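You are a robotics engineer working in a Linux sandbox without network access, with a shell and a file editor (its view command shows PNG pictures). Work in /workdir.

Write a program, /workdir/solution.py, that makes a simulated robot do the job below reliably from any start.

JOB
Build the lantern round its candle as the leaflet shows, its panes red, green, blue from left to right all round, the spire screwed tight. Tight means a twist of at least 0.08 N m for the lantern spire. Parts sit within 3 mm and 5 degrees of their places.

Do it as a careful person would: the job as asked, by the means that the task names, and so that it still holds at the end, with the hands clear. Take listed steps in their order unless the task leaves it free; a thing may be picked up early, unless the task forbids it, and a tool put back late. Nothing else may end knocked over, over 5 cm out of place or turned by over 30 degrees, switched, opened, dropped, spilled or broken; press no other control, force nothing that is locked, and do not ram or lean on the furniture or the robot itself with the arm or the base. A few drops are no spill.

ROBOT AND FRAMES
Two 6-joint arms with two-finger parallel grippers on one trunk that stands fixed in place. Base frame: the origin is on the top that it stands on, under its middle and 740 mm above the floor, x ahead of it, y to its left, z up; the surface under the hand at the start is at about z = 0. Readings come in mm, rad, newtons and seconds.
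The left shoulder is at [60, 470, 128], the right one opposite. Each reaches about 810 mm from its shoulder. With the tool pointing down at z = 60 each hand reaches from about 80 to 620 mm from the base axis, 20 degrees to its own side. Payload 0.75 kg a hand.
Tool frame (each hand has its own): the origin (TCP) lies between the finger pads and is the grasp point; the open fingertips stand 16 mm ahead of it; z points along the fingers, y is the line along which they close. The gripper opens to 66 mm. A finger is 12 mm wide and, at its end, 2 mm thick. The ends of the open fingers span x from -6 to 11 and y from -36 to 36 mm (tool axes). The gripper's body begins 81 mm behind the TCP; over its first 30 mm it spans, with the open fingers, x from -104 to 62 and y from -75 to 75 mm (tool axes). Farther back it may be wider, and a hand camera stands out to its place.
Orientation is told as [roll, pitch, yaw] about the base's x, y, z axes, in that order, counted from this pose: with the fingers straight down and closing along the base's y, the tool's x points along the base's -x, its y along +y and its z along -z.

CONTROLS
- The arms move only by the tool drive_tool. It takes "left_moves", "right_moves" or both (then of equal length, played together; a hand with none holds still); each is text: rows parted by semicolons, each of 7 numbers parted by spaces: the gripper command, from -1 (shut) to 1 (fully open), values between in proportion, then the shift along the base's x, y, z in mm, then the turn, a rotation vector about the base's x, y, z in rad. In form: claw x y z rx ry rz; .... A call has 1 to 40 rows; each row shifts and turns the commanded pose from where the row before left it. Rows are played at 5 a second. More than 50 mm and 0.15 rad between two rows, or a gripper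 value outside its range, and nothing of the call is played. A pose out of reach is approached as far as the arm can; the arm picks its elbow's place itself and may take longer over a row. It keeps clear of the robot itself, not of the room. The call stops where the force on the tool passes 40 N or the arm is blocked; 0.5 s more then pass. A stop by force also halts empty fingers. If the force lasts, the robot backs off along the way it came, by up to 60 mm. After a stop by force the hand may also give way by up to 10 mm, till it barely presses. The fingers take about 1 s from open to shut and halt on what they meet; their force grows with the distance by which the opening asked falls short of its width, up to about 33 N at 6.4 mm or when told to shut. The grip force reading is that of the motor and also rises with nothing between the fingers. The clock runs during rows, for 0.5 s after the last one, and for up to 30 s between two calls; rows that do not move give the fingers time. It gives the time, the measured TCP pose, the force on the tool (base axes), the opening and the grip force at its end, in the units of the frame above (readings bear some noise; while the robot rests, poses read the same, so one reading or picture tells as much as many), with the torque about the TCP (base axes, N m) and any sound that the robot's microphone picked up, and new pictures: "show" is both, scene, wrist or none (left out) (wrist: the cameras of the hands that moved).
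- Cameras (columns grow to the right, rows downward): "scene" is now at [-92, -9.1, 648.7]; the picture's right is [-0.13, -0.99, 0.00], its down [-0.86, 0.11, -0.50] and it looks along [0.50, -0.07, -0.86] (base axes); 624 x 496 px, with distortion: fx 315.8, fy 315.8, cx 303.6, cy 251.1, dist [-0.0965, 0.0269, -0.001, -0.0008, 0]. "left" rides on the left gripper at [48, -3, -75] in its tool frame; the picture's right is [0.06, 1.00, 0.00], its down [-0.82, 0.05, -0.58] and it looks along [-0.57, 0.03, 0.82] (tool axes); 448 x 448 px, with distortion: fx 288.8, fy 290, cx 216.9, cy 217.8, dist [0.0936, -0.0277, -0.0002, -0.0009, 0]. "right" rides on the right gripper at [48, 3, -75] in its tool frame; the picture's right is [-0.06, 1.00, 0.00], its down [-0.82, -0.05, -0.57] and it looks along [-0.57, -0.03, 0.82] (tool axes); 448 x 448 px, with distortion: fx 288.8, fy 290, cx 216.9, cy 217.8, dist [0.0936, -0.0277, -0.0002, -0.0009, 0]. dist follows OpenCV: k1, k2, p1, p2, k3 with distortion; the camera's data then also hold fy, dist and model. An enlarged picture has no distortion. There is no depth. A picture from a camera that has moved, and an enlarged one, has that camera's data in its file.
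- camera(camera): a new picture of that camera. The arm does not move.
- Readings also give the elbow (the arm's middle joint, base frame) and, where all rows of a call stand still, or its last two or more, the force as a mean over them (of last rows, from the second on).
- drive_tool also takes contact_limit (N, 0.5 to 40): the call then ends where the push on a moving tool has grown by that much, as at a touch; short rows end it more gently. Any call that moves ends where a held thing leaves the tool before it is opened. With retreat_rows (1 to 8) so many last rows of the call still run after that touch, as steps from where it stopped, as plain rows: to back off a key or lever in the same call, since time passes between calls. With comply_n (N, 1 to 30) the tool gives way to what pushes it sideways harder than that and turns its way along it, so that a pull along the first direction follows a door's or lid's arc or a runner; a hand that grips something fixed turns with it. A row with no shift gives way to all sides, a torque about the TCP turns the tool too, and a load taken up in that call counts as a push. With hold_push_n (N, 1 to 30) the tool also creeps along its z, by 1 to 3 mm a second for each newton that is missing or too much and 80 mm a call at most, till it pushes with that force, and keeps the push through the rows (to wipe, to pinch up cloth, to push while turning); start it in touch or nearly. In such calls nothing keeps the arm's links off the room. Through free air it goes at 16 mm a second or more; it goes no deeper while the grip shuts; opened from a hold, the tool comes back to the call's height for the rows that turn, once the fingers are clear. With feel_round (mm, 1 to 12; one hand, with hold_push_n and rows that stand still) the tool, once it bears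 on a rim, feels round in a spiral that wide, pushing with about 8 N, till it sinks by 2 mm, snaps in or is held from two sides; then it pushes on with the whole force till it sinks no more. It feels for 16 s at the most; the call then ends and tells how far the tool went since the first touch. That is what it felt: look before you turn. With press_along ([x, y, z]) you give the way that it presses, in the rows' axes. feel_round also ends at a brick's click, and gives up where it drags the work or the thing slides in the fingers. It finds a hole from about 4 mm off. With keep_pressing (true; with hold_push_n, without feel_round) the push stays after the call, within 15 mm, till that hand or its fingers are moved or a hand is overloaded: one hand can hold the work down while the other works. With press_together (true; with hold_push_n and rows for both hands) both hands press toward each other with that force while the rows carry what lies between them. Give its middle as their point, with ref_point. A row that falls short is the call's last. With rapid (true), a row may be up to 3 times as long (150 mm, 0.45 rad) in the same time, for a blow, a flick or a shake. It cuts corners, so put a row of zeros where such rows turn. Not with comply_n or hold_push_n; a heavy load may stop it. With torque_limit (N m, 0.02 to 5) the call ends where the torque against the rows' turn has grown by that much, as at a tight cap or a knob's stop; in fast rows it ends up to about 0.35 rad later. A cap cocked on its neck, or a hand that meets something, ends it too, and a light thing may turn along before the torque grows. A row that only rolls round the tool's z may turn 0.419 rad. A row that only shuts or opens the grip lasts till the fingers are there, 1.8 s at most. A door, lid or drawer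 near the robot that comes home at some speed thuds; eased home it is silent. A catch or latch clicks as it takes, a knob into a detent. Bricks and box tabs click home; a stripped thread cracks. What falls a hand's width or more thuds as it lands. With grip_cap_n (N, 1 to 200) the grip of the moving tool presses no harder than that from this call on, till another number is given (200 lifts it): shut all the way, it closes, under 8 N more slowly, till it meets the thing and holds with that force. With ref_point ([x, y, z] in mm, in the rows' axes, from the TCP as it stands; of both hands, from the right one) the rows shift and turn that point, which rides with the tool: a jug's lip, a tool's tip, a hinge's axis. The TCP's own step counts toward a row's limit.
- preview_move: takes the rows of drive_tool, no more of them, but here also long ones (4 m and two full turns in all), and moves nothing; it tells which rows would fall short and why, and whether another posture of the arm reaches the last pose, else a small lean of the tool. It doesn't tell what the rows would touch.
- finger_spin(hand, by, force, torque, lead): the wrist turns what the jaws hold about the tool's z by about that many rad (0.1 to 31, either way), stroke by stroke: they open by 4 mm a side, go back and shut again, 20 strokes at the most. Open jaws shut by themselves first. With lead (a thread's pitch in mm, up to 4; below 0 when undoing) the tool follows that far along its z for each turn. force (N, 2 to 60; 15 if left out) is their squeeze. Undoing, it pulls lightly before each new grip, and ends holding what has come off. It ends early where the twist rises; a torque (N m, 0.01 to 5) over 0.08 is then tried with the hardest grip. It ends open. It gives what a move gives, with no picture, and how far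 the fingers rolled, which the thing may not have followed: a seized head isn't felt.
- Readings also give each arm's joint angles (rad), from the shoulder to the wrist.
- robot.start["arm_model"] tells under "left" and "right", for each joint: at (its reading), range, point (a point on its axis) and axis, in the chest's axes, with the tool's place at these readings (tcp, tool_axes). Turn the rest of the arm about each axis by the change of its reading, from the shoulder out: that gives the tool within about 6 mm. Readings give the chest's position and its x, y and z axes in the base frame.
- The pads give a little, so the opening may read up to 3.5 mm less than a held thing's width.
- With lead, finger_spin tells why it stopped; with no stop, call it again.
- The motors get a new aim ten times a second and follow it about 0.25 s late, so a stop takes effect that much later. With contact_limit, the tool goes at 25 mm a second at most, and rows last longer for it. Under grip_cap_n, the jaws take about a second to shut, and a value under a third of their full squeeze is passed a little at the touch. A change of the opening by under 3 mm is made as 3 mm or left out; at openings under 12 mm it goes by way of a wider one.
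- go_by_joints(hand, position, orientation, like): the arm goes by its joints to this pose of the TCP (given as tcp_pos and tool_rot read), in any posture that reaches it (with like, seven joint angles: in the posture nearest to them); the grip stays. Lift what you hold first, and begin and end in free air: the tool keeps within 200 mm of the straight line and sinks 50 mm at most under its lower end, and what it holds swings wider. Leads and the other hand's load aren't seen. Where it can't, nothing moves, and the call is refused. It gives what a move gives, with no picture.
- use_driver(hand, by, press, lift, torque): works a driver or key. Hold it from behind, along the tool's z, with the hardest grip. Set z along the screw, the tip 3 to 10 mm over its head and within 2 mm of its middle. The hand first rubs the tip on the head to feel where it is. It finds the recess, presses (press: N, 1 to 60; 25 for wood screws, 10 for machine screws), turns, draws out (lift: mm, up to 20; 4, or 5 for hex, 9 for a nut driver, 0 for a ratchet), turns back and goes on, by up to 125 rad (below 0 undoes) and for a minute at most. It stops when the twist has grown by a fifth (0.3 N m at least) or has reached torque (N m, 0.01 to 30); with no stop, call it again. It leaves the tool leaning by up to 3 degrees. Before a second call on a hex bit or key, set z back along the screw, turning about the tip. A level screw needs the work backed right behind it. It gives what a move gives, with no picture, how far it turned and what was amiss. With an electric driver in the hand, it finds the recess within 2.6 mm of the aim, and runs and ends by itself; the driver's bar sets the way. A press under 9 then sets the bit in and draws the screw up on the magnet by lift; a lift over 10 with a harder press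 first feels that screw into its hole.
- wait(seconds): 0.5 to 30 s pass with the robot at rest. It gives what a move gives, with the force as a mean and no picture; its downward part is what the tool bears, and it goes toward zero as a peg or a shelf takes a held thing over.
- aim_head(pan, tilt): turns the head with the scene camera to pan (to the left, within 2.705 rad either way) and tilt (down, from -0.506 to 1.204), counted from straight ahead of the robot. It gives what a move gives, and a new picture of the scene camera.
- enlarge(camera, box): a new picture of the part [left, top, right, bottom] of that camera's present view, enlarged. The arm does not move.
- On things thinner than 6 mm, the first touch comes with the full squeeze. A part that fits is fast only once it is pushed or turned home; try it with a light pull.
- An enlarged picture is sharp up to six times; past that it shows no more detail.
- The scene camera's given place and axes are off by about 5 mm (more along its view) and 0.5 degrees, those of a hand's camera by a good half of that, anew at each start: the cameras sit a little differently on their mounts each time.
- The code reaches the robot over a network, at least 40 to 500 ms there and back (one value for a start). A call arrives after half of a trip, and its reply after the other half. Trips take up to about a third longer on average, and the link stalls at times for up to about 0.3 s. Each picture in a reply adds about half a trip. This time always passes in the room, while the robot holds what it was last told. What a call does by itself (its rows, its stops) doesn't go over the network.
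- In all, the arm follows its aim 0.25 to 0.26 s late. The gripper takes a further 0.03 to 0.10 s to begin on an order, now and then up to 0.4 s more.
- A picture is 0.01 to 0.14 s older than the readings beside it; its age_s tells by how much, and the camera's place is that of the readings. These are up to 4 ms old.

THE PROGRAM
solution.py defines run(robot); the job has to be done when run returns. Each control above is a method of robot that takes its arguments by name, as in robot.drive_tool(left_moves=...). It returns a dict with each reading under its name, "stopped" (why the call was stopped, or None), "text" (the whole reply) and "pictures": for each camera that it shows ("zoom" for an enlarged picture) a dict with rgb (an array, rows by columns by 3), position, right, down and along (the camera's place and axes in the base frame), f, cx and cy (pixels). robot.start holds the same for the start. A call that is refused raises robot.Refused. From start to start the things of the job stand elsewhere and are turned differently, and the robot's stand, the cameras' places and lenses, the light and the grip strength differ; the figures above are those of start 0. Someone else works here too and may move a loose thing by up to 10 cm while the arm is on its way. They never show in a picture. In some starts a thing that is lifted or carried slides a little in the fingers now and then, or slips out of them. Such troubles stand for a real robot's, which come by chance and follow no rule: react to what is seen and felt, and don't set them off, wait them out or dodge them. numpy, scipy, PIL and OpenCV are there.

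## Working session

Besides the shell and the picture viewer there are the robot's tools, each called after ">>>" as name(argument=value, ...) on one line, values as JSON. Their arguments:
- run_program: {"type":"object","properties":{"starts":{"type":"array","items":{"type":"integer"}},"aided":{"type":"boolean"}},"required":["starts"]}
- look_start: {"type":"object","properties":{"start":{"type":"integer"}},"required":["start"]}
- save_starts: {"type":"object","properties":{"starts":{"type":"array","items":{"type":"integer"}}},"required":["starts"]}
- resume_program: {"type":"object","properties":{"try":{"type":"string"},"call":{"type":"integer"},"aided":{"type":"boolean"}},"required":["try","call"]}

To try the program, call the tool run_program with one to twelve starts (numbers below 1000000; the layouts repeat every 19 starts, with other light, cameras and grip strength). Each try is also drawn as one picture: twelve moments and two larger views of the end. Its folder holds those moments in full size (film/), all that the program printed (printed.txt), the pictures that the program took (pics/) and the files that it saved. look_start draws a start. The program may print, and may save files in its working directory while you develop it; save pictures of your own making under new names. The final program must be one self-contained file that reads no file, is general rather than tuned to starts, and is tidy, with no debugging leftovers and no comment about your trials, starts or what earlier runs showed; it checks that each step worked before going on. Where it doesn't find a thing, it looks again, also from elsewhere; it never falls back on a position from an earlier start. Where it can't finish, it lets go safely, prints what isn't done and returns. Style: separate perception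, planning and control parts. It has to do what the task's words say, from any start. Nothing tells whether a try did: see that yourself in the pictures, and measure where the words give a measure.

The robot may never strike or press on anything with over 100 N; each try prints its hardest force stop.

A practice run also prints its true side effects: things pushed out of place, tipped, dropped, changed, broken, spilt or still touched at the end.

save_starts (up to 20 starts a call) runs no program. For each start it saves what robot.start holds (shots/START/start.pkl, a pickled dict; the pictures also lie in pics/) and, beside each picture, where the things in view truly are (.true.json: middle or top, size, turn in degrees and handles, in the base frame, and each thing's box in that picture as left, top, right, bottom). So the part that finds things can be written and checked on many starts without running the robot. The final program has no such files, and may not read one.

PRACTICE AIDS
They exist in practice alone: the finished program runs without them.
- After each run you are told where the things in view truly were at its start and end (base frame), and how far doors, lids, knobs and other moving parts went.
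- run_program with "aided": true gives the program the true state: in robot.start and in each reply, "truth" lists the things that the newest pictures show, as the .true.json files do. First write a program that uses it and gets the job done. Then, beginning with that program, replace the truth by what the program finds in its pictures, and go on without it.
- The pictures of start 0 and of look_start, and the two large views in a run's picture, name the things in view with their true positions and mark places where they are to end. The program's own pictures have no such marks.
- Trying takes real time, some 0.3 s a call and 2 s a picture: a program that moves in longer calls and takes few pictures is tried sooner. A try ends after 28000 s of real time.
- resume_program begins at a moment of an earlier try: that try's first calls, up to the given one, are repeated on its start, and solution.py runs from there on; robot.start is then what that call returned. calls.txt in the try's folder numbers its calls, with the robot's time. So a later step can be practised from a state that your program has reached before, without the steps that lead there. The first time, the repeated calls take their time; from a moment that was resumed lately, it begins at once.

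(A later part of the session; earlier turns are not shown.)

```bash
cd /workdir; cat src/e_world.py src/f_survey.py src/c_parts.py
```

```text
from c_parts import *
from d_fit import *
# =============================================================================
# Perception: what is known about the things on the table
# =============================================================================

PANE_COLOURS = ("red", "green", "blue")
ROUND = 12
SURE, CERTAIN = 0.55, 0.74
SWAY = np.array([1, 1, 1, 50, 50, 50])


class Trouble(Exception):
    """A step did not work."""


class Thing:
    """Its pose is kept relative to what carries it: a rack, the foot, a hand or nothing."""

    def __init__(self, name, shape, symmetry, colour):
        self.name, self.shape, self.symmetry, self.colour = name, shape, symmetry, colour
        self.holder, self.local = None, None

    @property
    def known(self):
        return self.local is not None and getattr(self.holder, "known", True)

    @property
    def pose(self):
        return self.local if self.holder is None else self.holder.pose @ self.local

    @property
    def centre(self):
        """The middle of its axis, in its own frame."""
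        return EZ * self.shape.bounds[:, 2].mean()

    @property
    def middle(self):
        return apply(self.pose, self.centre)

    @property
    def lying(self):
        return lean(self.pose) > 45 * DEG

    def resting(self, place, yaw, tipped=0.0):
        """Its pose on the table with its middle over the place, tipped by that angle towards yaw."""
        turned = turn(EZ, yaw)
        if tipped:
            turned = turned @ turn(EY, tipped) @ turn(EZ, np.pi / 2 if self.name == "pane" else 0.0)
        middle = apply(turned, self.centre)
        return shift(*(place[:2] - middle[:2]), -apply(turned, self.shape.corners)[:, 2].min()) @ turned

    def settled(self, where):
        """The pose of rest on the table that is nearest to the given one."""
        if lean(where) < 20 * DEG:
            where = upright(where[:3, 3], heading(where[:3, 0]))
        return shift(z=-apply(where, self.shape.corners)[:, 2].min()) @ where

    def put(self, where, holder=None):
        self.holder, self.local = holder, where if holder is None else inverse(holder.pose) @ where

    def likes(self, where):
        """The poses in which the thing looks the same as in the given one."""
        return [where @ turn(EZ, angle) for angle in np.arange(self.symmetry) * 2 * np.pi / self.symmetry]


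class World:
    def __init__(self):
        self.foot = Thing("foot", FOOT, 6, "warm")
        self.candle = Thing("candle", CANDLE, ROUND, "white")
        self.posts = [Thing("post", POST, 3, "warm") for _ in range(6)]
        self.panes = [Thing("pane", PANE, 2, colour) for colour in 2 * PANE_COLOURS]
        self.roof = Thing("roof", ROOF, 6, "warm")
        self.spire = Thing("spire", SPIRE, ROUND, "warm")
        self.post_rack = Thing("post rack", POST_RACK, 2, "warm")
        self.pane_rack = Thing("pane rack", PANE_RACK, 2, "warm")
        self.leaflet = Thing("leaflet", LEAFLET, 1, "white")
        self.things = [self.foot, self.candle, *self.posts, *self.panes, self.roof, self.spire,
                       self.post_rack, self.pane_rack, self.leaflet]
        for part, place in zip(self.posts + self.panes, RACK_PLACES["post"] + RACK_PLACES["pane"]):
            part.holder, part.local = self.rack_of(part), place

    def known(self, without=()):
        return [thing for thing in self.things if thing.known and thing not in without]

    def load_of(self, holder):
        return [thing for thing in self.things if thing.holder is holder and thing.local is not None]

    def rack_of(self, part):
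        return {"post": self.post_rack, "pane": self.pane_rack}.get(part.name)

    def free(self, base, places):
        """Those places in a rack or the foot in which nothing stands."""
        return [place for place in places
                if all(np.linalg.norm((place - part.local)[:3, 3]) > 10 for part in self.load_of(base))]

    def firm_load(self, base):
        """All that stands in a thing, except the roof, which has play."""
        return [thing for thing in self.load_of(base) if thing is not self.roof]

    def assembly(self, base):
        """The shape of a thing together with what stands in it."""
        load = self.firm_load(base)
        if not load:
            return base.shape
        shape = Shape()
        shape.include(base.shape, np.eye(4))
        for thing in load:
            shape.include(thing.shape, thing.local, 0.3)
        return shape

    def screens(self, thing):
        """What may hide the thing and its load."""
        return [(STAND, np.eye(4), 3.0)] + [(other.shape, other.pose, 0.0 if other is thing.holder else 1.0)
                                            for other in self.known([thing, *self.firm_load(thing)])]


def best_fit(view, shape, guesses, reach, prior, screens):
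    """The best fit of a resting thing that lies within reach mm of one of the guesses."""
    grain = np.clip(np.ptp(shape.bounds, axis=0)[:2].max() / 100, 0.5, 3.0)
    guesses = best_guesses(view, shape, guesses, reach, screens, grain, count=min(4, 1 + len(guesses) // 3))
    fits = [fit([view], shape, guess, prior, 2 * grain + 0.08 * reach, screens) for guess in guesses]
    best = max(fits, key=lambda found: found.support)
    return fit([view], shape, best.pose, prior, 1.5 * grain, screens, anchor=guesses[fits.index(best)])


def find_near(view, world, thing, screens, reach, turned, prior):
    """The best fit of a resting thing that may be off by reach mm and turned by that many degrees."""
    axis = pose(thing.middle)
    yaws = np.arange(-(turned // 5), turned // 5 + 1) * 5 if thing.lying or thing.symmetry in (2, 6) else [0]
    rolls = np.arange(-60, 60, 12) if thing.name == "post" and turned else [0]
    guesses = [axis @ turn(EZ, yaw * DEG) @ inverse(axis) @ thing.pose @ turn(EZ, roll * DEG)
               for yaw in yaws for roll in rolls]
    return best_fit(view, world.assembly(thing), guesses, reach, prior, world.screens(thing) + screens)


def find_in_hand(view, part, arm, screens, stray):
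    """The best fit of a held part, which may have slid along the pads or turned between them.

    The range of the search grows with stray, which is 1 for a small slide.
    """
    tool, screens = arm.pose, [arm.fingers(), *screens]
    pad = tool @ pose(PAD)
    prior = spread((3, 1.0, 4), (0.015, 0.08, 0.015 if part.name == "pane" else 0.1), tool[:3, :3])
    rolls = (0, -15, 15) if part.name in ("post", "roof") and stray > 1 else (0,)
    pivoted = [pad @ turn(EY, angle * DEG) @ inverse(pad) @ part.pose @ turn(EZ, roll * DEG)
               for angle in np.arange(-15 * stray, 15 * stray + 1, 1.5) for roll in rolls]
    slides = np.array([(x, 0, z) for x in np.arange(-6 - 3 * stray, 7 + 3 * stray, 1.5)
                       for z in np.arange(-9 - 3 * stray, 25 + 3 * stray, 1.5)]) @ tool[:3, :3].T
    guesses = [part.pose, *best_shifts(view, part.shape, pivoted, slides, screens, 8 * stray)]
    fits = [fit([view], part.shape, guess, prior, 1.5, screens) for guess in guesses]
    best = max(fits, key=lambda found: found.support - 0.002 * np.linalg.norm(difference(found.pose, part.pose) * SWAY))
    return fit([view], part.shape, best.pose, prior, 1.0, screens)
from e_world import *
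from scipy.optimize import linear_sum_assignment
from devhooks import *  # dev
# =============================================================================
# Perception: searching the table
# =============================================================================

TABLE = np.array([[-110, -640], [640, 640]])
HUES = {"warm": (38, 20, 0.37), "red": (-4, 18, 0.3), "green": (130, 50, 0.22), "blue": (228, 35, 0.25)}
TIPPINGS = {"candle": (0, 90), "post": (90,), "pane": (90,), "spire": (90, 0, 116.6)}
MID_GREY = np.full(3, 128.0)
ON_TABLE = spread((30, 30, 3), (0.01, 0.01, 0.3))


def on_table(points):
    return ((points[..., :2] > TABLE[0]) & (points[..., :2] < TABLE[1])).all(-1)


def table_colour(view):
    """The most common colour on the part of the table that the view shows."""
    rows, columns = np.mgrid[0:view.size[1]:6, 0:view.size[0]:6]
    pixels = np.stack([columns, rows], -1)
    colours = view.rgb[rows, columns][on_table(view.at_height(pixels, 0)) & (view.rays(pixels)[..., 2] < 0)].astype(float)
    plain = colours[(np.ptp(colours, axis=1) < 0.3 * colours.max(1)) & (colours.max(1) > 75)]
    return np.median(plain, axis=0) if len(plain) else MID_GREY


def coloured(view, colour, grey):
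    """Which pixels have this colour, with the table's colour taken as grey."""
    balanced = cv2.GaussianBlur(view.rgb.astype(np.float32), (0, 0), 0.8) / grey.astype(np.float32)
    hue, saturation, value = cv2.split(cv2.cvtColor(balanced, cv2.COLOR_RGB2HSV))
    if colour == "white":
        return (saturation < 0.22) & (value > 1.22)
    middle, width, least = HUES[colour]
    return (np.abs(wrap(hue - middle, 360)) < width) & (saturation > least) & (value > 0.3)


def silhouette(view, shape, where):
    mask = np.zeros(view.size[::-1], np.uint8)
    for _, _, _, corners in shape.solids:
        pixels = np.clip(view.project(apply(where, corners)), -5000, 5000)
        cv2.fillConvexPoly(mask, cv2.convexHull(np.round(pixels).astype(np.int32)), 1)
    return mask


def likely_places(view, world, thing, grey, count=5):
    """Where the view shows patches of the thing's colour that no known thing accounts for."""
    mask = coloured(view, thing.colour, grey).astype(np.float32)
    scale = view.f / np.linalg.norm(view.at_height(view.size / 2, 0) - view.eye)
    margin = np.ones((1 + 2 * int(4 * scale + 0.5),) * 2, np.uint8)
    for other in world.known([thing, *world.load_of(thing)]):
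        if other.colour == thing.colour or other is world.leaflet:
            mask[cv2.dilate(silhouette(view, other.shape, other.pose), margin) > 0] = 0
    rows, columns = np.indices(mask.shape)
    places = view.at_height(np.stack([columns, rows], -1), min(thing.centre[2], 0.4 * thing.shape.bounds[1, 0] + 20))
    mask *= on_table(places)
    size = scale * np.sqrt(np.prod(np.sort(np.ptp(thing.shape.bounds, axis=0))[1:]))
    density = cv2.GaussianBlur(mask, (0, 0), size / 4) - 0.7 * cv2.GaussianBlur(mask, (0, 0), size / 1.5)
    found = []
    while len(found) < count and density.max() > 0.06:
        row, column = np.unravel_index(density.argmax(), density.shape)
        found.append(places[row, column])
        density[np.hypot(rows - row, columns - column) < 0.8 * size] = 0
    return found


def resting_poses(thing, place):
    """The ways in which the thing may rest there."""
    poses = []
    for tipped in TIPPINGS.get(thing.name, (0,)):
        span = 360 if tipped else 90 if thing.name == "leaflet" else 360 // thing.symmetry
        yaws = [0] if not tipped and thing.symmetry == ROUND else range(-span // 2, span // 2, 10)
        poses += [thing.resting(place, yaw * DEG, tipped * DEG) for yaw in yaws]
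    return poses


def search(look, world, thing, screens=()):
    """The thing's pose, if the camera that look(points, border) works can find it on the table."""
    view, shape = look(), world.assembly(thing)
    grey, screens = table_colour(view), world.screens(thing) + list(screens)
    size = np.ptp(shape.bounds, axis=0).max()

    def examine(view, guesses, reach):
        found = best_fit(view, shape, guesses, reach, ON_TABLE, screens)
        inside = silhouette(view, thing.shape, found.pose) > 0
        share = coloured(view, thing.colour, grey)[inside].mean() if inside.any() else 0.0
        return found.support * min(1.0, share / 0.45), found

    rough = [examine(view, resting_poses(thing, place), 0.3 * size) for place in likely_places(view, world, thing, grey)]
    for rank, (_, found) in enumerate(sorted(rough, key=lambda entry: -entry[0])[:3]):
        close = look(apply(found.pose, shape.corners), 20)
        guesses = [found.pose] if size > 130 else resting_poses(thing, apply(found.pose, thing.centre))
        score, found = examine(close, guesses, 18)
        show(close, shape, found, f"search {thing.name} {rank} {score:.2f} {np.array([r[0] for r in rough])}")  # dev
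        if score > SURE:
            return found.pose
    return None


def pane_colour(view, pane):
    inside = silhouette(view, pane.shape, pane.pose) > 0
    return max(PANE_COLOURS, key=lambda colour: coloured(view, colour, MID_GREY)[inside].sum())


def sort_panes(view, world):
    """Notes which of the panes in the rack has which colour."""
    masks = {colour: coloured(view, colour, MID_GREY) for colour in PANE_COLOURS}
    panes = world.load_of(world.pane_rack)
    spots = np.array([(x, 0, z) for x in range(-22, 23, 4) for z in range(50, 93, 3)], float)
    shares = []
    for pane in panes:
        points = apply(pane.pose, spots)
        seen = view.contains(view.project(points))
        for shape, where, _ in world.screens(pane):
            seen &= ~shape.hides(apply(inverse(where), view.eye), apply(inverse(where), points), 1.0)
        columns, rows = np.round(view.project(points[seen])).astype(int).T
        shares.append([masks[other.colour][rows, columns].sum() / (seen.sum() + 5) for other in panes])
    places = [pane.local for pane in panes]
    for k, place in zip(linear_sum_assignment(shares, maximize=True)[1], places):
        panes[k].local = place
    log("pane shares", np.sort(shares, axis=1)[:, [-1, -3]].T)  # dev
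from b_shape import *
# =============================================================================
# Perception: the parts of the lantern
# =============================================================================

RING_RADIUS = 60.0
FOOT_TOP = 33.0


def foot_shape():
    """Origin under the middle; a socket lies on the x axis."""
    shape = Shape(2.5)
    tiers = [hexagon(88, 0), hexagon(88, 7), hexagon(78, 16)]
    for tier in tiers:
        shape.loop(tier)
    shape.hull(np.vstack(tiers))
    for k in range(6):
        angle = k * SIXTH
        socket = polar(RING_RADIUS, angle, FOOT_TOP)
        shape.loop(socket + polar(7.45, angle + np.pi + np.arange(3) * 2 * SIXTH), spacing=1.2)
        shape.arc(socket, 10.8, angle - 1.7, angle + 1.7, weight=0.3)
        shape.cone(socket, 16, 11, FOOT_TOP, 11, weight=0.5)
        wall = turn(EZ, angle + SIXTH / 2) @ shift(RING_RADIUS * np.cos(SIXTH / 2))
        for x in (-2.8, 2.8):
            shape.line(*apply(wall, [[x, -18, FOOT_TOP], [x, 18, FOOT_TOP]]), weight=0.5)
        shape.hull(apply(wall, box_corners((-2.8, -25, 16), (2.8, 25, FOOT_TOP))))
    shape.arc((0, 0, FOOT_TOP), 14.45)
    shape.arc((0, 0, FOOT_TOP), 11.4)
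    shape.cone((0, 0), 16, 14.45, FOOT_TOP, 14.45)
    return shape


POST_RADIUS, POST_LENGTH, PEG_LENGTH = 7.92, 112.0, 16.0
GROOVE_HALF_WIDTH, GROOVE_FLOOR = 1.9, 3.5


def post_shape():
    """Origin under the peg; a groove faces along x."""
    shape = Shape(1.0)
    gap = np.arcsin(GROOVE_HALF_WIDTH / POST_RADIUS)
    lip, floor = POST_RADIUS * np.cos(gap), GROOVE_FLOOR
    for k in range(3):
        angle = k * 2 * SIXTH
        for z in (PEG_LENGTH, POST_LENGTH):
            shape.arc((0, 0, z), POST_RADIUS, angle + gap, angle + 2 * SIXTH - gap)
        groove = apply(turn(EZ, angle), [[x, y * GROOVE_HALF_WIDTH, POST_LENGTH]
                                         for x, y in ((lip, -1), (floor, -1), (floor, 1), (lip, 1))])
        for a, b in zip(groove, groove[1:]):
            shape.line(a, b)
        for corner in groove[[0, 3]]:
            shape.line(corner, corner - (POST_LENGTH - PEG_LENGTH) * EZ, spacing=3)
    shape.cone((0, 0), PEG_LENGTH, POST_RADIUS, POST_LENGTH, POST_RADIUS, spacing=3)
    peg = [np.vstack([apply(turn(EZ, k * 2 * SIXTH), [[-corner, flat, z], [-corner, -flat, z]]) for k in range(3)])
           for z, corner, flat in ((0, 3.5, 0.1), (3, 5.95, 0.65), (PEG_LENGTH, 5.95, 0.65))]
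    shape.loop(peg[1], spacing=0.7)
    shape.hull(np.vstack(peg))
    return shape


PANE_WIDTH, PANE_THICKNESS, PANE_HEIGHT = 52.0, 3.0, 94.0


def pane_shape():
    """Origin under the middle; x runs along the width. Seen edge-on, its corners tell the most."""
    shape = Shape(1.5)
    shape.box((-PANE_WIDTH / 2, -PANE_THICKNESS / 2, 0), (PANE_WIDTH / 2, PANE_THICKNESS / 2, PANE_HEIGHT))
    for x in (-PANE_WIDTH / 2, PANE_WIDTH / 2):
        for z in (0, PANE_HEIGHT):
            shape.line((x, -0.9, z), (x, 0.9, z), weight=5, spacing=0.6)
    return shape


def turned_shape(profile, spacing, smooth=()):
    """A round part from its profile, which lists heights and radii; at some heights no edge shows."""
    shape = Shape(spacing, turned=True)
    for (z0, r0), (z1, r1) in zip(profile, profile[1:]):
        shape.cone((0, 0), z0, r0, z1, r1)
    for z, radius in profile:
        if z not in smooth:
            shape.arc((0, 0, z), radius)
    return shape


KNOB_TOP, STUD_TOP = 71.0, 80.0
CANDLE_PROFILE = [(0, 9), (2, 11), (58, 11), (60, 9)]
SPIRE_PROFILE = [(0, 10), (4, 14), (17, 14), (24, 5.8), (42, 1.5)]
ROOF_PROFILE = [(0, 73.5), (12, 73.5), (37, 44), (50.8, 15.2)]
KNOB_PROFILE = [(50.8, 12.85), (70.3, 12.85), (KNOB_TOP, 12.3)]
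STUD_PROFILE = [(KNOB_TOP, 3), (79, 3), (STUD_TOP, 1.9)]


def roof_shape():
    """Origin under the middle; a corner lies on the x axis."""
    shape = Shape(2.5)
    tiers = [hexagon(radius, z) for z, radius in ROOF_PROFILE]
    for lower, upper in zip(tiers, tiers[1:]):
        shape.loop(lower)
        for a, b in zip(lower, upper):
            shape.line(a, b)
    shape.hull(np.vstack(tiers))
    shape.include(turned_shape(KNOB_PROFILE, 1.2), np.eye(4), 0.6)
    shape.include(turned_shape(STUD_PROFILE, 1.0, smooth=(KNOB_TOP, 79)), np.eye(4))
    return shape


RACK_PLACES = {"post": [shift(x, y, 10) for x in (-30, 30) for y in (-60, 0, 60)],
               "pane": [shift(x, y, 10) for x in (-82, 0, 82) for y in (-35, 35)]}


def post_rack_shape():
    shape = Shape(3.0)
    shape.box((-55, -85, 0), (55, 85, 26))
    return shape


def pane_rack_shape():
    shape = Shape(3.0)
    shape.box((-125.5, -60, 0), (125.5, 60, 10))
    for y in (-47, -32.9, 23, 37.1):
        shape.box((-118, y, 10), (118, y + 9.9, 28), weight=0.5)
    return shape


def leaflet_shape():
    """A tent; origin in the middle of the printed face's lower edge, x to the back."""
    shape = Shape(6.0)
    face = np.array([[0, -210, 0], [0, 210, 0], [94, 210, 282], [94, -210, 282]])
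    shape.loop(face)
    shape.hull(np.vstack([face, [[188, -210, 0], [188, 210, 0]]]))
    return shape


def stand_shape():
    """The robot's fixed parts: the head's pole and the arms' bases."""
    shape = Shape()
    for xy, radius, top in (((0, 0), 62, 45), ((0, 0), 45, 105), ((60, 470), 110, 20), ((60, -470), 110, 20),
                            ((60, 470), 75, 130), ((60, -470), 75, 130)):
        shape.cone(xy, 0, radius, top, radius, weight=0)
    ring = polar(24, np.arange(8) * np.pi / 4)
    shape.hull(np.vstack([ring + (-10, 0, 105), ring + (-180, 0, 584)]))
    return shape


PAD, FINGERTIP = np.array([2.5, 0.0, 8.0]), 16.0
FINGER_END = np.array([[-1.85, 0, FINGERTIP], [8.04, 0, FINGERTIP]])


def gripper_shape(width):
    """The fingers at this opening, in the tool's frame."""
    shape = Shape(1.0)
    for side in (-1, 1):
        def place(points):
            return (np.asarray(points, float) + (0, width / 2, 0)) * (1, side, 1)
        shape.line(*place([[8.04, 2.3, 16], [14.3, 15.5, -15]]))
        shape.line(*place([[8.04, 0, 16], [-1.85, 0, 16]]), spacing=0.7)
        shape.line(*place([[-1.85, 0, 16], [-13, 3, -15]]))
        sections = ((16, (-1.85, 8.04), (0.3, 2.3)), (-15, (-13, 14.3), (2.2, 15.5)), (-55, (-27, 23), (5, 30)))
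        shape.hull(place([[x, y, z] for z, xs, ys in sections for x in xs for y in ys]))
        shape.hull(place(box_corners((-30, 5, -85), (29, 45, -43))))
    return shape


FOOT, POST, PANE, ROOF = foot_shape(), post_shape(), pane_shape(), roof_shape()
CANDLE, SPIRE = turned_shape(CANDLE_PROFILE, 1.2), turned_shape(SPIRE_PROFILE, 0.8, smooth=(24,))
POST_RACK, PANE_RACK, LEAFLET, STAND = post_rack_shape(), pane_rack_shape(), leaflet_shape(), stand_shape()

SOCKETS = [turn(EZ, k * SIXTH) @ shift(RING_RADIUS, 0, FOOT_TOP - PEG_LENGTH) for k in range(6)]
SLOTS = [turn(EZ, (k + 0.5) * SIXTH) @ shift(RING_RADIUS * np.cos(SIXTH / 2), 0, FOOT_TOP) @ turn(EZ, np.pi / 2)
         for k in range(6)]
POST_TOP = FOOT_TOP - PEG_LENGTH + POST_LENGTH
CUP, ROOF_SEAT, SPIRE_SEAT = shift(z=16), shift(z=POST_TOP - 9), shift(z=KNOB_TOP)
```

```bash
cd /workdir; cat src/h_arm.py src/j_planner.py; cat sim.py t30.py stub.py devhooks.py ed.py lg.py
```

```text
from g_kin import *
from f_survey import *
from devhooks import *  # dev
# =============================================================================
# Control: moving one arm
# =============================================================================

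FULL_OPENING = 66.0
CAMERA_MOUNTS = {"left": pose((47.86, -2.63, -74.92), rotation((-0.4903, -0.4616, 1.4599))),
                 "right": pose((47.65, 2.9, -75.71), rotation((-0.4692, -0.498, 1.5744)))}
ROW_SHIFT, ROW_TURN, ROW_ROLL, ROWS_PER_CALL = 49.0, 0.148, 0.35, 40


def claw_for(width):
    return 2 * min(width, FULL_OPENING) / FULL_OPENING - 1


class Link:
    """The robot and its newest readings."""

    def __init__(self, robot):
        self.robot = robot
        self.readings = dict(robot.start)

    def call(self, name, **arguments):
        try:
            reply = getattr(self.robot, name)(**arguments)
        except self.robot.Refused as refusal:
            raise Trouble(f"{name} was refused: {refusal}")
        self.readings.update(reply)
        return reply

    def picture(self, camera, box=None):
        if box is None:
            return self.call("camera", camera=camera)["pictures"][camera]
        return self.call("enlarge", camera=camera, box=[int(round(v)) for v in box])["pictures"]["zoom"]


class Head:
    def __init__(self, link):
        self.link = link
        self.lens = link.readings["pictures"]["scene"]

    def aim(self, pan, tilt):
        self.lens = self.link.call("aim_head", pan=pan, tilt=tilt)["pictures"]["scene"]

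    def look(self, points=None, border=0.0):
        """The picture taken when the head was aimed, or a new one enlarged round the given points."""
        if points is None:
            return View(self.lens)
        return View(self.link.picture("scene", frame(self.lens, reported_camera(self.lens), points, border)))


def eased(length, fastest, slowest):
    """The fractions of a way that are done after each row, with gentle steps at both ends."""
    first, last = [], []
    step = slowest
    while sum(first) + sum(last) < length:
        last.append(step)
        if sum(first) + sum(last) < length:
            first.append(min(fastest, 2 * step))
        step = min(fastest, 2 * step)
    steps = np.array(first + last[::-1] or [1.0])
    return np.cumsum(steps) / steps.sum()


class Lags:
    """How far friction and weight keep each joint behind its aim; learned from where the joints come to rest."""

    USUAL = 1e-3 * np.array([[-0.7, 2.2, 0, 0, 1.4], [3.5, 2.7, -21.2, 13.7, 0.3], [0.3, 5.0, -12.2, 0, 7.0],
                             [0, 2.1, 0, 0, 1.3], [0.4, 1.8, -14.1, 0, 4.5], [0, 2.6, 0, 0, 2.0]])

    def __init__(self, chain):
        self.chain = chain
        self.weights = self.USUAL.copy()
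        self.doubts = np.tile(0.1 * np.eye(5), (6, 1, 1))

    def terms(self, q, sense, pace):
        """For each joint: one, the way it turns (-1, 0 or 1), the lever of the hand's weight, and their products."""
        tool, points, axes = self.chain.frames(q)
        lever = np.cross(apply(tool, (-10, 0, -90)) - points, axes)[:, 2] / 400
        return np.stack(np.broadcast_arrays(1.0, sense, lever, sense * lever, sense * pace), 1)

    def at(self, q, sense=0.0, pace=0.0):
        return (self.weights * self.terms(q, sense, pace)).sum(1)

    def learn(self, q, sense, pace, errors, joints):
        for joint, terms in zip(joints, self.terms(q, sense, pace)[joints]):
            self.doubts[joint] += np.diag([0.003, 0.003, 0, 0, 0])
            along = self.doubts[joint] @ terms
            gain = along / (terms @ along + 1)
            self.weights[joint] += gain * np.clip(errors[joint], -0.012, 0.012)
            self.doubts[joint] -= np.outer(gain, along)


class Arm:
    """One arm. Joint angles are in terms of the readings; tool poses are the true ones."""

    def __init__(self, link, side):
        self.link, self.side = link, side
        self.chain = Chain(link.readings, side)
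        self.lens = link.readings["pictures"][side]
        self.offsets = np.zeros(6)
        self.mount = CAMERA_MOUNTS[side]
        self.lags = Lags(self.chain)
        self.claw = 1.0
        self.aim = None

    def reading(self, name):
        return np.array(self.link.readings[f"{self.side}_{name}"], float)

    @property
    def q(self):
        """The joint angles, refined by the tool's pose, which is read more finely."""
        q = self.reading("joint angles")[JOINTS]
        error = difference(tool_pose(self.reading("tcp_pos"), self.reading("tool_rot")), self.chain.forward(q))
        return q + self.chain.step(q, error)

    @property
    def width(self):
        return float(self.reading("width"))

    @property
    def pose(self):
        return self.tool_at(self.q)

    def tool_at(self, q):
        return self.chain.forward(q + self.offsets)

    def joints_for(self, tool):
        q = self.chain.solve(tool)
        if q is None:
            raise Trouble(f"the {self.side} arm cannot reach a pose")
        q += self.chain.step(q, difference(tool, self.chain.forward(q)))
        return q - self.offsets

    def regain_aim(self):
        """Sets the commanded pose, which is not reported and strays over many rows, to a known one."""
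        aim = self.q + self.lags.at(self.q)
        goal = self.chain.forward(aim)
        angles = Rotation.from_matrix(goal[:3, :3] @ FINGERS_DOWN).as_euler("xyz")
        self.link.call("go_by_joints", hand=self.side, position=goal[:3, 3].tolist(), orientation=angles.tolist(),
                       like=np.insert(aim, 2, 0.0).tolist())
        self.aim = aim

    def rows(self, aims):
        """The rows that take the commanded pose through these joint aims."""
        if self.aim is None:
            self.regain_aim()
        rows = []
        for before, aim in zip([self.aim, *aims], aims):
            step = difference(self.chain.forward(aim), self.chain.forward(before))
            count = 1 + int(max(np.linalg.norm(step[:3]) / ROW_SHIFT, np.linalg.norm(step[3:]) / ROW_TURN))
            rows += [np.r_[self.claw, step / count]] * count
        return rows

    def play(self, rows, aim, **options):
        """Sends rows that end at this joint aim. Tells whether all of them were played."""
        self.aim = None
        for k in range(0, len(rows), ROWS_PER_CALL):
            moves = ";".join(" ".join(f"{v:.6f}" for v in row) for row in rows[k:k + ROWS_PER_CALL])
            reply = self.link.call("drive_tool", **{f"{self.side}_moves": moves}, **options)
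            play_log(self, aim, reply)  # dev
            if reply["stopped"] or "reach" in reply["text"]:
                return False
        self.aim = aim
        return True

    def follow(self, path, free=True, **options):
        """Takes the joints through the path, one entry a row. Tells whether all of it was played."""
        if self.aim is None:
            self.regain_aim()
        path = np.vstack([self.q, path])
        steps = np.diff(path, axis=0)
        moving = np.ptp(path, axis=0) > 0.0012
        pace = np.minimum(np.abs(steps[-3:].sum(0)) / 0.1, 1.0)
        sense, aims = np.zeros(6), []
        for q, step in zip(path, np.vstack([steps, np.zeros(6)])):
            sense = np.where(moving & (np.abs(step) > 1e-4), np.sign(step), sense)
            aims.append(q + self.lags.at(q, sense, pace))
        played = self.play(self.rows(aims), aims[-1], **options)
        lag_log(self, path, aims, sense, free and played)  # dev
        if played and free:
            turned = np.minimum(path[-1] * sense, self.q * sense) - (path[-7:] * sense).min(0) > 0.004
            self.lags.learn(path[-1], sense, pace, path[-1] - self.q, np.flatnonzero(turned))
        return played

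    def line(self, goal, point=(0, 0, 0), fastest=30.0, slowest=3.0, start=None):
        """The joint path on which a point of the tool goes straight to where it is at the goal."""
        start = (self.pose if start is None else start) @ pose(point)
        step = difference(goal @ pose(point), start)
        path = np.array([self.joints_for(nudged(start, done * step) @ inverse(pose(point)))
                         for done in eased(np.linalg.norm(step * LEVER), fastest, slowest)])
        return np.unwrap(np.vstack([self.q, path]), axis=0)[1:]

    def arrive(self, path):
        """Follows a path through free air and checks that the arm got to its end."""
        if not self.follow(path) or np.abs(self.q - path[-1]).max() > 0.06:
            raise Trouble(f"the {self.side} arm was held up ({self.link.readings['stopped']})")

    def move(self, goal, **pace):
        self.arrive(self.line(goal, **pace))

    def travel(self, q, goal):
        """How far the tool goes on the straight way in joint space, with turns counted as shifts."""
        samples = [self.chain.forward(q + s * (goal - q)) for s in np.linspace(0, 1, 7)]
        steps = np.array([difference(b, a) for a, b in zip(samples, samples[1:])])
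        return 6 * max(np.linalg.norm(steps[:, :3], axis=1).max(), 310 * np.linalg.norm(steps[:, 3:], axis=1).max())

    def swing(self, corners):
        """Goes straight in joint space to each of the given postures in turn."""
        self.regain_aim()
        legs = zip([self.q, *corners], corners)
        self.arrive(np.vstack([a + eased(self.travel(a, b), 43.0, 6.0 if b is corners[-1] else 15.0)[:, None] * (b - a)
                               for a, b in legs]))

    def lift_by_shoulder(self, height):
        """Raises the hand by at least a small height, whatever it carries."""
        start = self.pose[2, 3]
        self.follow([self.q - 0.003 * np.eye(6)[1]], free=False)
        for _ in range(8):
            if self.aim is not None and self.pose[2, 3] < start + height:
                aim = self.aim - 0.005 * np.eye(6)[1]
                self.play(self.rows([aim]), aim)
        return self.pose[2, 3] - start

    def roll(self, angle, **options):
        """Turns the hand about its own axis. Tells whether it turned all the way."""
        if self.aim is None:
            self.regain_aim()
        count = 1 + int(abs(angle) / ROW_ROLL)
        change = angle * self.chain.roll_sense
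        row = np.r_[self.claw, 0, 0, 0, self.chain.frames(self.aim)[2][5] * change / count]
        return self.play([row] * count, self.aim + change * np.eye(6)[5], **options)

    def spin_tight(self, torque, lead):
        """Screws on with the wrist's own strokes. Gives the twist that stopped them, or zero."""
        reply = self.link.call("finger_spin", hand=self.side, by=4.0, torque=torque, lead=lead)
        self.aim, self.claw = None, 1.0
        log("finger_spin", reply["fingers rolled"], reply["strokes"], reply.get("sound"))  # dev
        reason = reply["stopped"] or ""
        twist = re.search(r"(\d+\.\d+) N m", reason)
        return float(twist.group(1)) if twist else torque * ("torque asked for" in reason)

    def open_to(self, width, **options):
        """Sets the fingers. First the aims drop their lead, under which the joints would creep on."""
        aim = self.q + self.lags.at(self.q)
        rows = self.rows([aim])
        self.claw = claw_for(width)
        self.play(rows + [np.r_[self.claw, np.zeros(6)]], aim, **options)

    def look(self, points=None, border=0.0):
        """A picture from the hand's camera, enlarged round the given points and a border in mm."""
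        camera = self.pose @ self.mount
        return View(self.link.picture(self.side, frame(self.lens, camera, points, border)), camera)

    def fingers(self, margin=1.0):
        return gripper_shape(self.width), self.pose, margin
from h_arm import *
# =============================================================================
# Planning: postures, clearance and routes
# =============================================================================

LONGEST_STRETCH, EASY_STRETCH = 594.0, 520.0
TRAVEL_GAP, SLIDE = 25.0, 24.0
PALM_BOXES = [((-35, -76, -110), (30, 76, -70)), ((30, -12, -97), (62, 12, -68)),
              ((-120, -30, -145), (-30, 30, -90)), ((-40, -40, -235), (40, 40, -110))]
FINGER_SECTIONS = [(6, 16, -5, 10, 6.5), (-5, 6, -9.5, 12.5, 11), (-15, -5, -13, 14.5, 15.5),
                   (-28, -15, -17.5, 17, 20), (-42, -28, -22.5, 20.5, 25.5), (-70, -42, -30, 29, 30)]
LINK_RADIUS = 45.0
LIFTS = [(0, 0), (-0.1, 0), (-0.22, 0), (-0.4, 0.1), (-0.7, 0.4)]


def hand_boxes(width, opening=0.0):
    """The gripper, as low and high corners of boxes in the tool's frame; the fingers may open from their width."""
    inner, outer = width / 2, max(width, opening) / 2
    fingers = [((x0, y0, z0), (x1, y1, z1)) for z0, z1, x0, x1, thick in FINGER_SECTIONS
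               for y0, y1 in ((inner, outer + thick), (-outer - thick, -inner))]
    return np.array(PALM_BOXES + fingers, float)


def box_gap(points, radii, boxes):
    """The least distance between balls and boxes that lie along the axes."""
    beyond = np.abs(points[:, None] - boxes.mean(1)) - np.ptp(boxes, axis=1) / 2
    distance = np.linalg.norm(np.maximum(beyond, 0), axis=2) + np.minimum(beyond.max(2), 0)
    return (distance.T - radii).min(initial=1000.0)


class Planner:
    """Plans for one arm among the things as they are known now."""

    def __init__(self, world, arm, other, ignore=()):
        self.arm, self.load = arm, world.load_of(arm)
        self.postures = {}
        skins = [STAND.skin] + [apply(t.pose, t.shape.skin) for t in world.known([*ignore, *self.load])]
        hand = Shape()
        for low, high in hand_boxes(other.width):
            hand.box(low, high, weight=0)
        skins.append(apply(other.pose, hand.skin))
        joints = other.chain.frames(other.q + other.offsets)[1]
        links = np.vstack([np.linspace(joints[a], joints[b], 10) for a, b in ((1, 2), (2, 4))])
        self.points = np.vstack(skins + [links])
        self.radii = np.r_[np.zeros(len(self.points) - len(links)), np.full(len(links), LINK_RADIUS)]
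        self.foreign = np.linalg.norm(self.points[:, :2] - arm.chain.shoulder[:2], axis=1) > 112

    def posture(self, tool):
        """The strain of reaching a pose (infinite if it cannot be done) and the joint angles."""
        key = tool.tobytes()
        if key not in self.postures:
            chain = self.arm.chain
            stretch, q = chain.stretch(tool), chain.solve(tool)
            strain = np.inf
            if q is not None and stretch <= LONGEST_STRETCH:
                q = q - self.arm.offsets
                room = np.minimum(q - chain.limits[:, 0], chain.limits[:, 1] - q)
                if room.min() > 0.08 and q[4] > 0.35:
                    strain = ((max(0.0, stretch - EASY_STRETCH) / 45) ** 3 + 0.5 * q[3] ** 2
                              + 25 * (np.maximum(0.35 - room, 0) ** 2).sum() + 4 * max(0.0, 0.9 - q[4]) ** 2)
            self.postures[key] = strain, q
        return self.postures[key]

    def gap(self, q, boxes, load=()):
        """The least distance of arm, hand and a load that may have slid from all else.

        The fingertips may come near the table.
        """
        tool, joints, _ = self.arm.chain.frames(q + self.arm.offsets)
        near = np.linalg.norm(self.points - apply(tool, (0, 0, -70)), axis=1) < 250
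        points, radii = apply(inverse(tool), self.points[near]), self.radii[near]
        lowest = tool[2, 3] + np.minimum(*(boxes * tool[2, :3]).transpose(1, 0, 2)).sum(1)
        gaps = [box_gap(points, radii, boxes), lowest[:len(PALM_BOXES)].min(), 2 * lowest.min() + 8]
        for thing in load:
            slid = shift(z=-SLIDE) @ tool @ thing.local
            gaps.append(box_gap(apply(inverse(slid), self.points[near]), radii, thing.shape.bounds[None]))
            gaps.append(apply(slid, thing.shape.corners)[:, 2].min())
        for a, b in ((1, 2), (2, 4)):
            offsets, link = self.points[self.foreign] - joints[a], joints[b] - joints[a]
            along = np.clip(offsets @ link / (link @ link), 0, 1)
            distance = np.linalg.norm(offsets - along[:, None] * link, axis=1)
            gaps.append((distance - self.radii[self.foreign]).min() - LINK_RADIUS)
        return min(gaps)

    def choose(self, options, boxes, least_gap=3.0, load=()):
        """Of options (cost, tool poses, result), the result of the cheapest that is reachable and clear.

        Also gives its cost, which is infinite if there is none.
        """
        ranked, now = [], self.arm.q
        for cost, tools, result in options:
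            strains, postures = zip(*(self.posture(tool) for tool in tools))
            if max(strains) < np.inf:
                ranked.append((cost + 2 * np.mean(strains) + 0.12 * np.abs(postures[0] - now).sum(), postures, result))
        best, gaps = (None, np.inf), {}
        for cost, postures, result in sorted(ranked, key=lambda entry: entry[0]):
            if cost >= best[1]:
                break
            for q in postures:
                if id(q) not in gaps:
                    gaps[id(q)] = self.gap(q, boxes, load)
                if gaps[id(q)] < least_gap:
                    break
            else:
                cost += 0.03 * max(0.0, least_gap + 9 - min(gaps[id(q)] for q in postures)) ** 2
                best = min(best, (result, cost), key=lambda entry: entry[1])
        return best

    def route(self, goal):
        """The corners of a clear way in joint space; the arm rises at both ends as far as need be."""
        arm, start, boxes = self.arm, self.arm.q, hand_boxes(self.arm.width)
        ends = [(arm.tool_at(q)[:3, 3], self.gap(q, boxes, self.load)) for q in (start, goal)]

        def shortfall(a, b):
            worst = 0.0
            for q in np.linspace(a, b, 3 + int(arm.travel(a, b) / 22)):
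                place = arm.tool_at(q)[:3, 3]
                wanted = min(TRAVEL_GAP, *(min(gap, 14.0) - 2 + 0.12 * np.linalg.norm(place - end) for end, gap in ends))
                worst = max(worst, wanted - self.gap(q, boxes, self.load))
            return worst

        def raised(q, lift):
            limits = arm.chain.limits
            return np.clip(q + (0, *lift, 0, 0, 0), limits[:, 0] + 0.05, limits[:, 1] - 0.05) if any(lift) else q

        pairs = sorted(((a, b) for a in LIFTS for b in LIFTS), key=lambda pair: -pair[0][0] - pair[1][0])
        legs, best = {}, (np.inf, None)
        for a, b in pairs:
            corners = [start, raised(start, a), raised(goal, b), goal]
            worst = 0.0
            for key, k in ((("up", a), 0), (("down", b), 2), ((a, b), 1)):
                if key not in legs and worst < best[0]:
                    legs[key] = shortfall(corners[k], corners[k + 1])
                worst = max(worst, legs.get(key, 0.0))
            if worst < best[0]:
                best = worst, [q for before, q in zip(corners, corners[1:]) if q is not before]
            if worst == 0:
                break
        if best[0] > 12:
            raise Trouble(f"the {arm.side} arm has no clear way")
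        return best[1]
"""dev: a Job with the true layout and no robot, for planning tests"""
import sys,pickle; sys.path[:0]=['/workdir','/workdir/src']
from layouts import things
from m_job import *
import devhooks, m_job, l_skills
class R:
    class Refused(Exception): pass
def job_for(n):
    r=R(); r.start=pickle.load(open(f'/workdir/shots/{n}/start.pkl','rb')); r.start['truth']=things(n)
    job=Job(r); truth_survey(job)
    for arm in job.arms: set_tool(arm,pose(arm.chain.shoulder+(200,0,170),FINGERS_DOWN))
    return job
def set_tool(arm,tool):
    q=arm.joints_for(tool); T=arm.chain.forward(q); rd=arm.link.readings; s=arm.side
    rd[s+'_joint angles']=np.insert(q,2,0); rd[s+'_tcp_pos']=T[:3,3]; rd[s+'_tool_rot']=Rotation.from_matrix(T[:3,:3]@FINGERS_DOWN).as_euler('xyz')
def top(job,title='',extra=()):
    im=np.full((300,440,3),255,np.uint8); S=0.42
    px=lambda p:np.int32(np.c_[220-np.atleast_2d(p)[:,1]*S,275-np.atleast_2d(p)[:,0]*S])
    for sh,P,col in [(t.shape,t.pose,(0,0,200) if t.name=='spire' else (0,150,0) if t.name=='candle' else (0,0,0)) for t in job.world.known()]+[(s,P,(255,0,200)) for s,P in extra]:
        cv2.polylines(im,[cv2.convexHull(px(apply(P,sh.corners)))],True,col,1)
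    for c,r in(((0,0,0),62),((60,470,0),110),((60,-470,0),110),((60,470,0),505),((60,-470,0),470)): cv2.circle(im,tuple(px(np.array(c))[0].tolist()),int(r*S),(200,160,120),1)
    cv2.putText(im,str(title),(5,20),0,.6,(0,0,0),2); return im
def mosaic(ims,cols=3):
    while len(ims)%cols: ims.append(ims[0]*0+255)
    cv2.imwrite('/workdir/view/a.png',np.vstack([np.hstack(ims[k:k+cols]) for k in range(0,len(ims),cols)]))
# ---- dry run: arms teleport, perception is perfect
import h_arm, f_survey, time
def set_q(arm,q):
    T=arm.chain.forward(q); rd=arm.link.readings; s=arm.side
    rd[s+'_joint angles']=np.insert(q,2,0); rd[s+'_tcp_pos']=T[:3,3]; rd[s+'_tool_rot']=Rotation.from_matrix(T[:3,:3]@FINGERS_DOWN).as_euler('xyz')
EVENTS=[]
def dry():
    import os; os.chdir('/tmp')
    def follow(self,path,free=True,**o):
        set_q(self,np.array(path)[-1])
        if self.claw>-1: self.link.readings[self.side+'_width']=(self.claw+1)*33
        return True
    def open_to(self,w,**o): self.claw=claw_for(w); self.link.readings[self.side+'_width']=w
    Arm.follow=follow; Arm.regain_aim=lambda s:None; Arm.open_to=open_to
    Arm.roll=lambda s,a,**o:(set_q(s,s.q+a*s.chain.roll_sense*np.eye(6)[5]),True)[1]; Arm.spin_tight=lambda s,t,l:t
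    Skills.sight=lambda s,arm,thing,r,t:thing.pose; Skills.check_grip=lambda s,a,p:None; Skills.calibrate=lambda s,a:None; Skills.caught=lambda *a:True
    old=Skills.close_on
    def close_on(s,arm,part,grasp):
        old(s,arm,part,grasp); arm.link.readings[arm.side+'_width']=grip_width(part,grasp)
        EVENTS.append('%s:%s%d'%(arm.side[0],part.name[:4],round(180-lean(arm.pose)/DEG)))
    Skills.close_on=close_on
    Job.survey=lambda s:None; Job.regrip_spire=lambda s,a:0.0
    for m in list(sys.modules.values()):
        if getattr(m,'log',None) is devhooks.log and m is not devhooks: m.log=lambda *a:None
def with_leaflet(n):
    job=job_for(n); W=job.world; import os
    f=f'/workdir/shots/{n}/leaflet.npy'
    if not os.path.exists(f):
        f_survey.show=lambda *a:None
        v=View(job.link.readings['pictures']['scene']); p=search(lambda *a:v,World(),World().leaflet)
        if p is None: print('no leaflet',n); p=upright((430,150,0),0)
        np.save(f,W.leaflet.settled(p))
    W.leaflet.put(np.load(f)); return job
def dry_run(job,first=0,last=99):
    EVENTS.clear()
    for name,step in list(job.steps())[first:last]:
        try: step()
        except Trouble as e: EVENTS.append(f'!!! {name}: {e}'); return False
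    return True
from sim import *
dry()
for n in map(int,sys.argv[1:]):
    t=time.time(); job=with_leaflet(n); dry_run(job); print(n,'%.0fs'%(time.time()-t),np.round(job.world.foot.middle[:2]),' '.join(EVENTS),flush=True)
import sys; sys.path[:0]=['/workdir','/workdir/src']
from m_job import *
def run(robot):
    job=Job(robot); attach(job); job.run()
"""development only: logging, overlays, checkpoints"""
import sys,pickle,os,time
sys.path[:0]=['/workdir','/workdir/src']
import numpy as np, cv2
np.set_printoptions(precision=2,suppress=True,linewidth=200)
DD=np.array([1,1,1,57.3,57.3,57.3])
class D: link=None; n=0; calls=0; t0=time.time()
def log(*a):
    t=D.link.readings['time_s'] if D.link else 0
    with open('log.txt','a') as f: print('%6.1f c%d'%(t,D.calls),*[('%.2f'%x if isinstance(x,float) else x) for x in a],file=f)
def show(view,shape,found,tag,before=None,screens=()):
    import dev
    from a_geometry import difference
    D.n+=1
    log(f'[{D.n}]',tag,'sup %.2f n %d'%(found.support,found.count),'' if before is None else difference(found.pose,before)*DD)
    os.makedirs('ov',exist_ok=True)
    im=dev.overlay(view,[(shape,found.pose)],1.25,screens); cv2.putText(im,f'{D.n} {tag} {found.support:.2f}',(4,16),0,0.5,(255,255,255),2)
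    cv2.imwrite(f'ov/{D.n:03d}.jpg',im)
    pickle.dump(dict(rgb=cv2.imencode('.png',view.rgb)[1],f=view.f,cx=view.cx,cy=view.cy,camera=view.camera,found=found.pose,before=before,tag=tag,
        tools=[(a.pose,a.width) for a in D.job.arms],things=[(t.name,t.pose if t.known else None,t.local,('arm',D.job.arms.index(t.holder)) if t.holder in D.job.arms else None if t.holder is None else D.job.world.things.index(t.holder)) for t in D.job.world.things]),open(f'ov/{D.n:03d}.pkl','wb'))
class Counting:
    def __init__(s,robot): s._r=robot; s.start=robot.start; s.Refused=robot.Refused
    def __getattr__(s,name):
        if name.startswith('__'): raise AttributeError(name)
        f=getattr(s._r,name)
        def g(**kw):
            r=f(**kw); D.calls+=1
            if r.get("stopped") and "asked for" not in r["stopped"]: log('STOPPED',name,r['stopped'])
            if r.get('sound'): log('SOUND',name,r['sound'])
            return r
        return g
def attach(job):
    D.link,D.job=job.link,job; job.link.robot=Counting(job.link.robot)
def checkpoint(job,name):
    import c_parts
    robot=job.link.robot; job.link.robot=None
    class P(pickle.Pickler):
        def persistent_id(s,o):
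            for k,v in vars(c_parts).items():
                if v is o and isinstance(o,c_parts.Shape): return k
    os.makedirs('ck',exist_ok=True)
    P(open(f'ck/{name}.pkl','wb')).dump((job,D.calls)); job.link.robot=robot; log('CHECKPOINT',name,'call',D.calls)
def restore(robot,path):
    import c_parts
    class U(pickle.Unpickler):
        def persistent_load(s,k): return getattr(c_parts,k)
    job,D.calls=U(open(path,'rb')).load(); job.link.robot=robot; attach(job); return job
def truth_survey(job):
    from a_geometry import upright,turn,shift,EZ,EY,DEG,inverse,apply,pose
    import c_parts as C
    T=job.link.readings['truth']; W=job.world; g=lambda s:[t for t in T if s in t['name']]
    up=lambda t,d=0: upright([*t['centre'][:2],t['foot_top_z'][0]],(t['yaw']+d)*DEG)
    W.foot.put(up(g('foot')[0],90)); W.roof.put(up(g('roof')[0],90)); W.candle.put(up(g('candle')[0]))
    for rack,parts,name in((W.post_rack,W.posts,'post'),(W.pane_rack,W.panes,'pane')):
        ts=g(name); c=np.mean([t['centre'] for t in ts],0); rack.put(upright((c[0],c[1],0),ts[0]['yaw']*DEG))
        for p,t in zip(parts,ts):
            p.put(up(t),rack)
            if name=='pane': p.colour=t['name'].split()[0]
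    s=g('spire')[0]; W.spire.put(upright(s['centre'],(s['yaw']+180)*DEG)@turn(EY,np.pi/2)@shift(z=-21))
    W.leaflet.put(upright((412.5,155,0),5.3*DEG))

def lag_log(arm,path,aims,sense,free):
    with open('lag.pkl','ab') as f: pickle.dump(dict(side=arm.side,path=path,aims=np.array(aims),sense=sense,free=free,q=arm.q,load=[t.name for t in D.job.world.load_of(arm)],jz=arm.chain.jacobian(arm.q)[2],call=D.calls,F=arm.reading('force')),f)

def play_log(arm,aim,reply):
    with open('play.pkl','ab') as f: pickle.dump(dict(side=arm.side,aim=aim,q=arm.q,call=D.calls,t=reply['time_s'],pos=arm.pose[:3,3],stopped=reply['stopped'],width=arm.width,T=arm.reading('wrist_torque'),by=[sys._getframe(k).f_code.co_name for k in (2,3)]),f)
def sub(path,old,new,count=1):
    path='/workdir/src/'+path+'.py'; s=open(path).read(); assert s.count(old)>=1,(path,old); open(path,'w').write(s.replace(old,new,count))
def between(path,start,end,new):
    """replaces from start up to (not including) end; end None = to the end of the file"""
    path='/workdir/src/'+path+'.py'; s=open(path).read(); a=s.index(start); b=len(s) if end is None else s.index(end,a+1); open(path,'w').write(s[:a]+new+s[b:])
"""lg.py run [start]: short digest of the logs"""
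import sys,glob,re
for d in sorted(glob.glob(f'/workdir/runs/{int(sys.argv[1]):03d}_start{sys.argv[2] if len(sys.argv)>2 else "*"}')):
    print('#####',d[14:]); out=None
    for l in open(d+'/log.txt'):
        m=re.match(r'\s*([\d.]+) c(\d+) (.*)',l)
        if not m: continue
        t,c,x=m.groups(); x=x.strip()
        nums=lambda s:[float(v) for v in re.findall(r'-?\d+\.?\d*',s[s.rindex('['):])]
        if x.startswith('=='):
            if out: print(out)
            out=f'{float(t):.0f}s c{c} {x[3:].replace(" in its socket","").replace("slide in ","")}:'
        elif 'TROUBLE' in x or 'SOUND' in x or 'STOPPED' in x: out+=f' <<c{c} {x[:90]}>>'
        elif x.startswith('lower') and not x.startswith('lower -'): out+=' p'
        elif x.startswith('lifted') or x.startswith('finger_spin') or x.startswith('roof error'): out+=' ('+x[:110]+')'
        elif x.startswith('stroke'): out+=' s'+x.split()[1]
        elif x.startswith('calibrated'): out+=' cal'+x.split()[-1]
        elif x.startswith('['):
            n=re.match(r'\[(\d+)\] (.*) sup ([\d.]+)',x)
            if not n: continue
            if 'search' in x:
                if 'find the parts' not in out: out+=f' #{n[1]}:{n[2][:24]}'
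                continue
            v=nums(x) if x.endswith(']') else [0]*6
            big=max(map(abs,v[:3]))>(6 if 'held' in x else 8)
            if float(n[3])<0.7 or big: out+=f' #{n[1]}:{n[2]} {n[3]}'+(str([round(a) for a in v]) if big else '')
    print(out)
```

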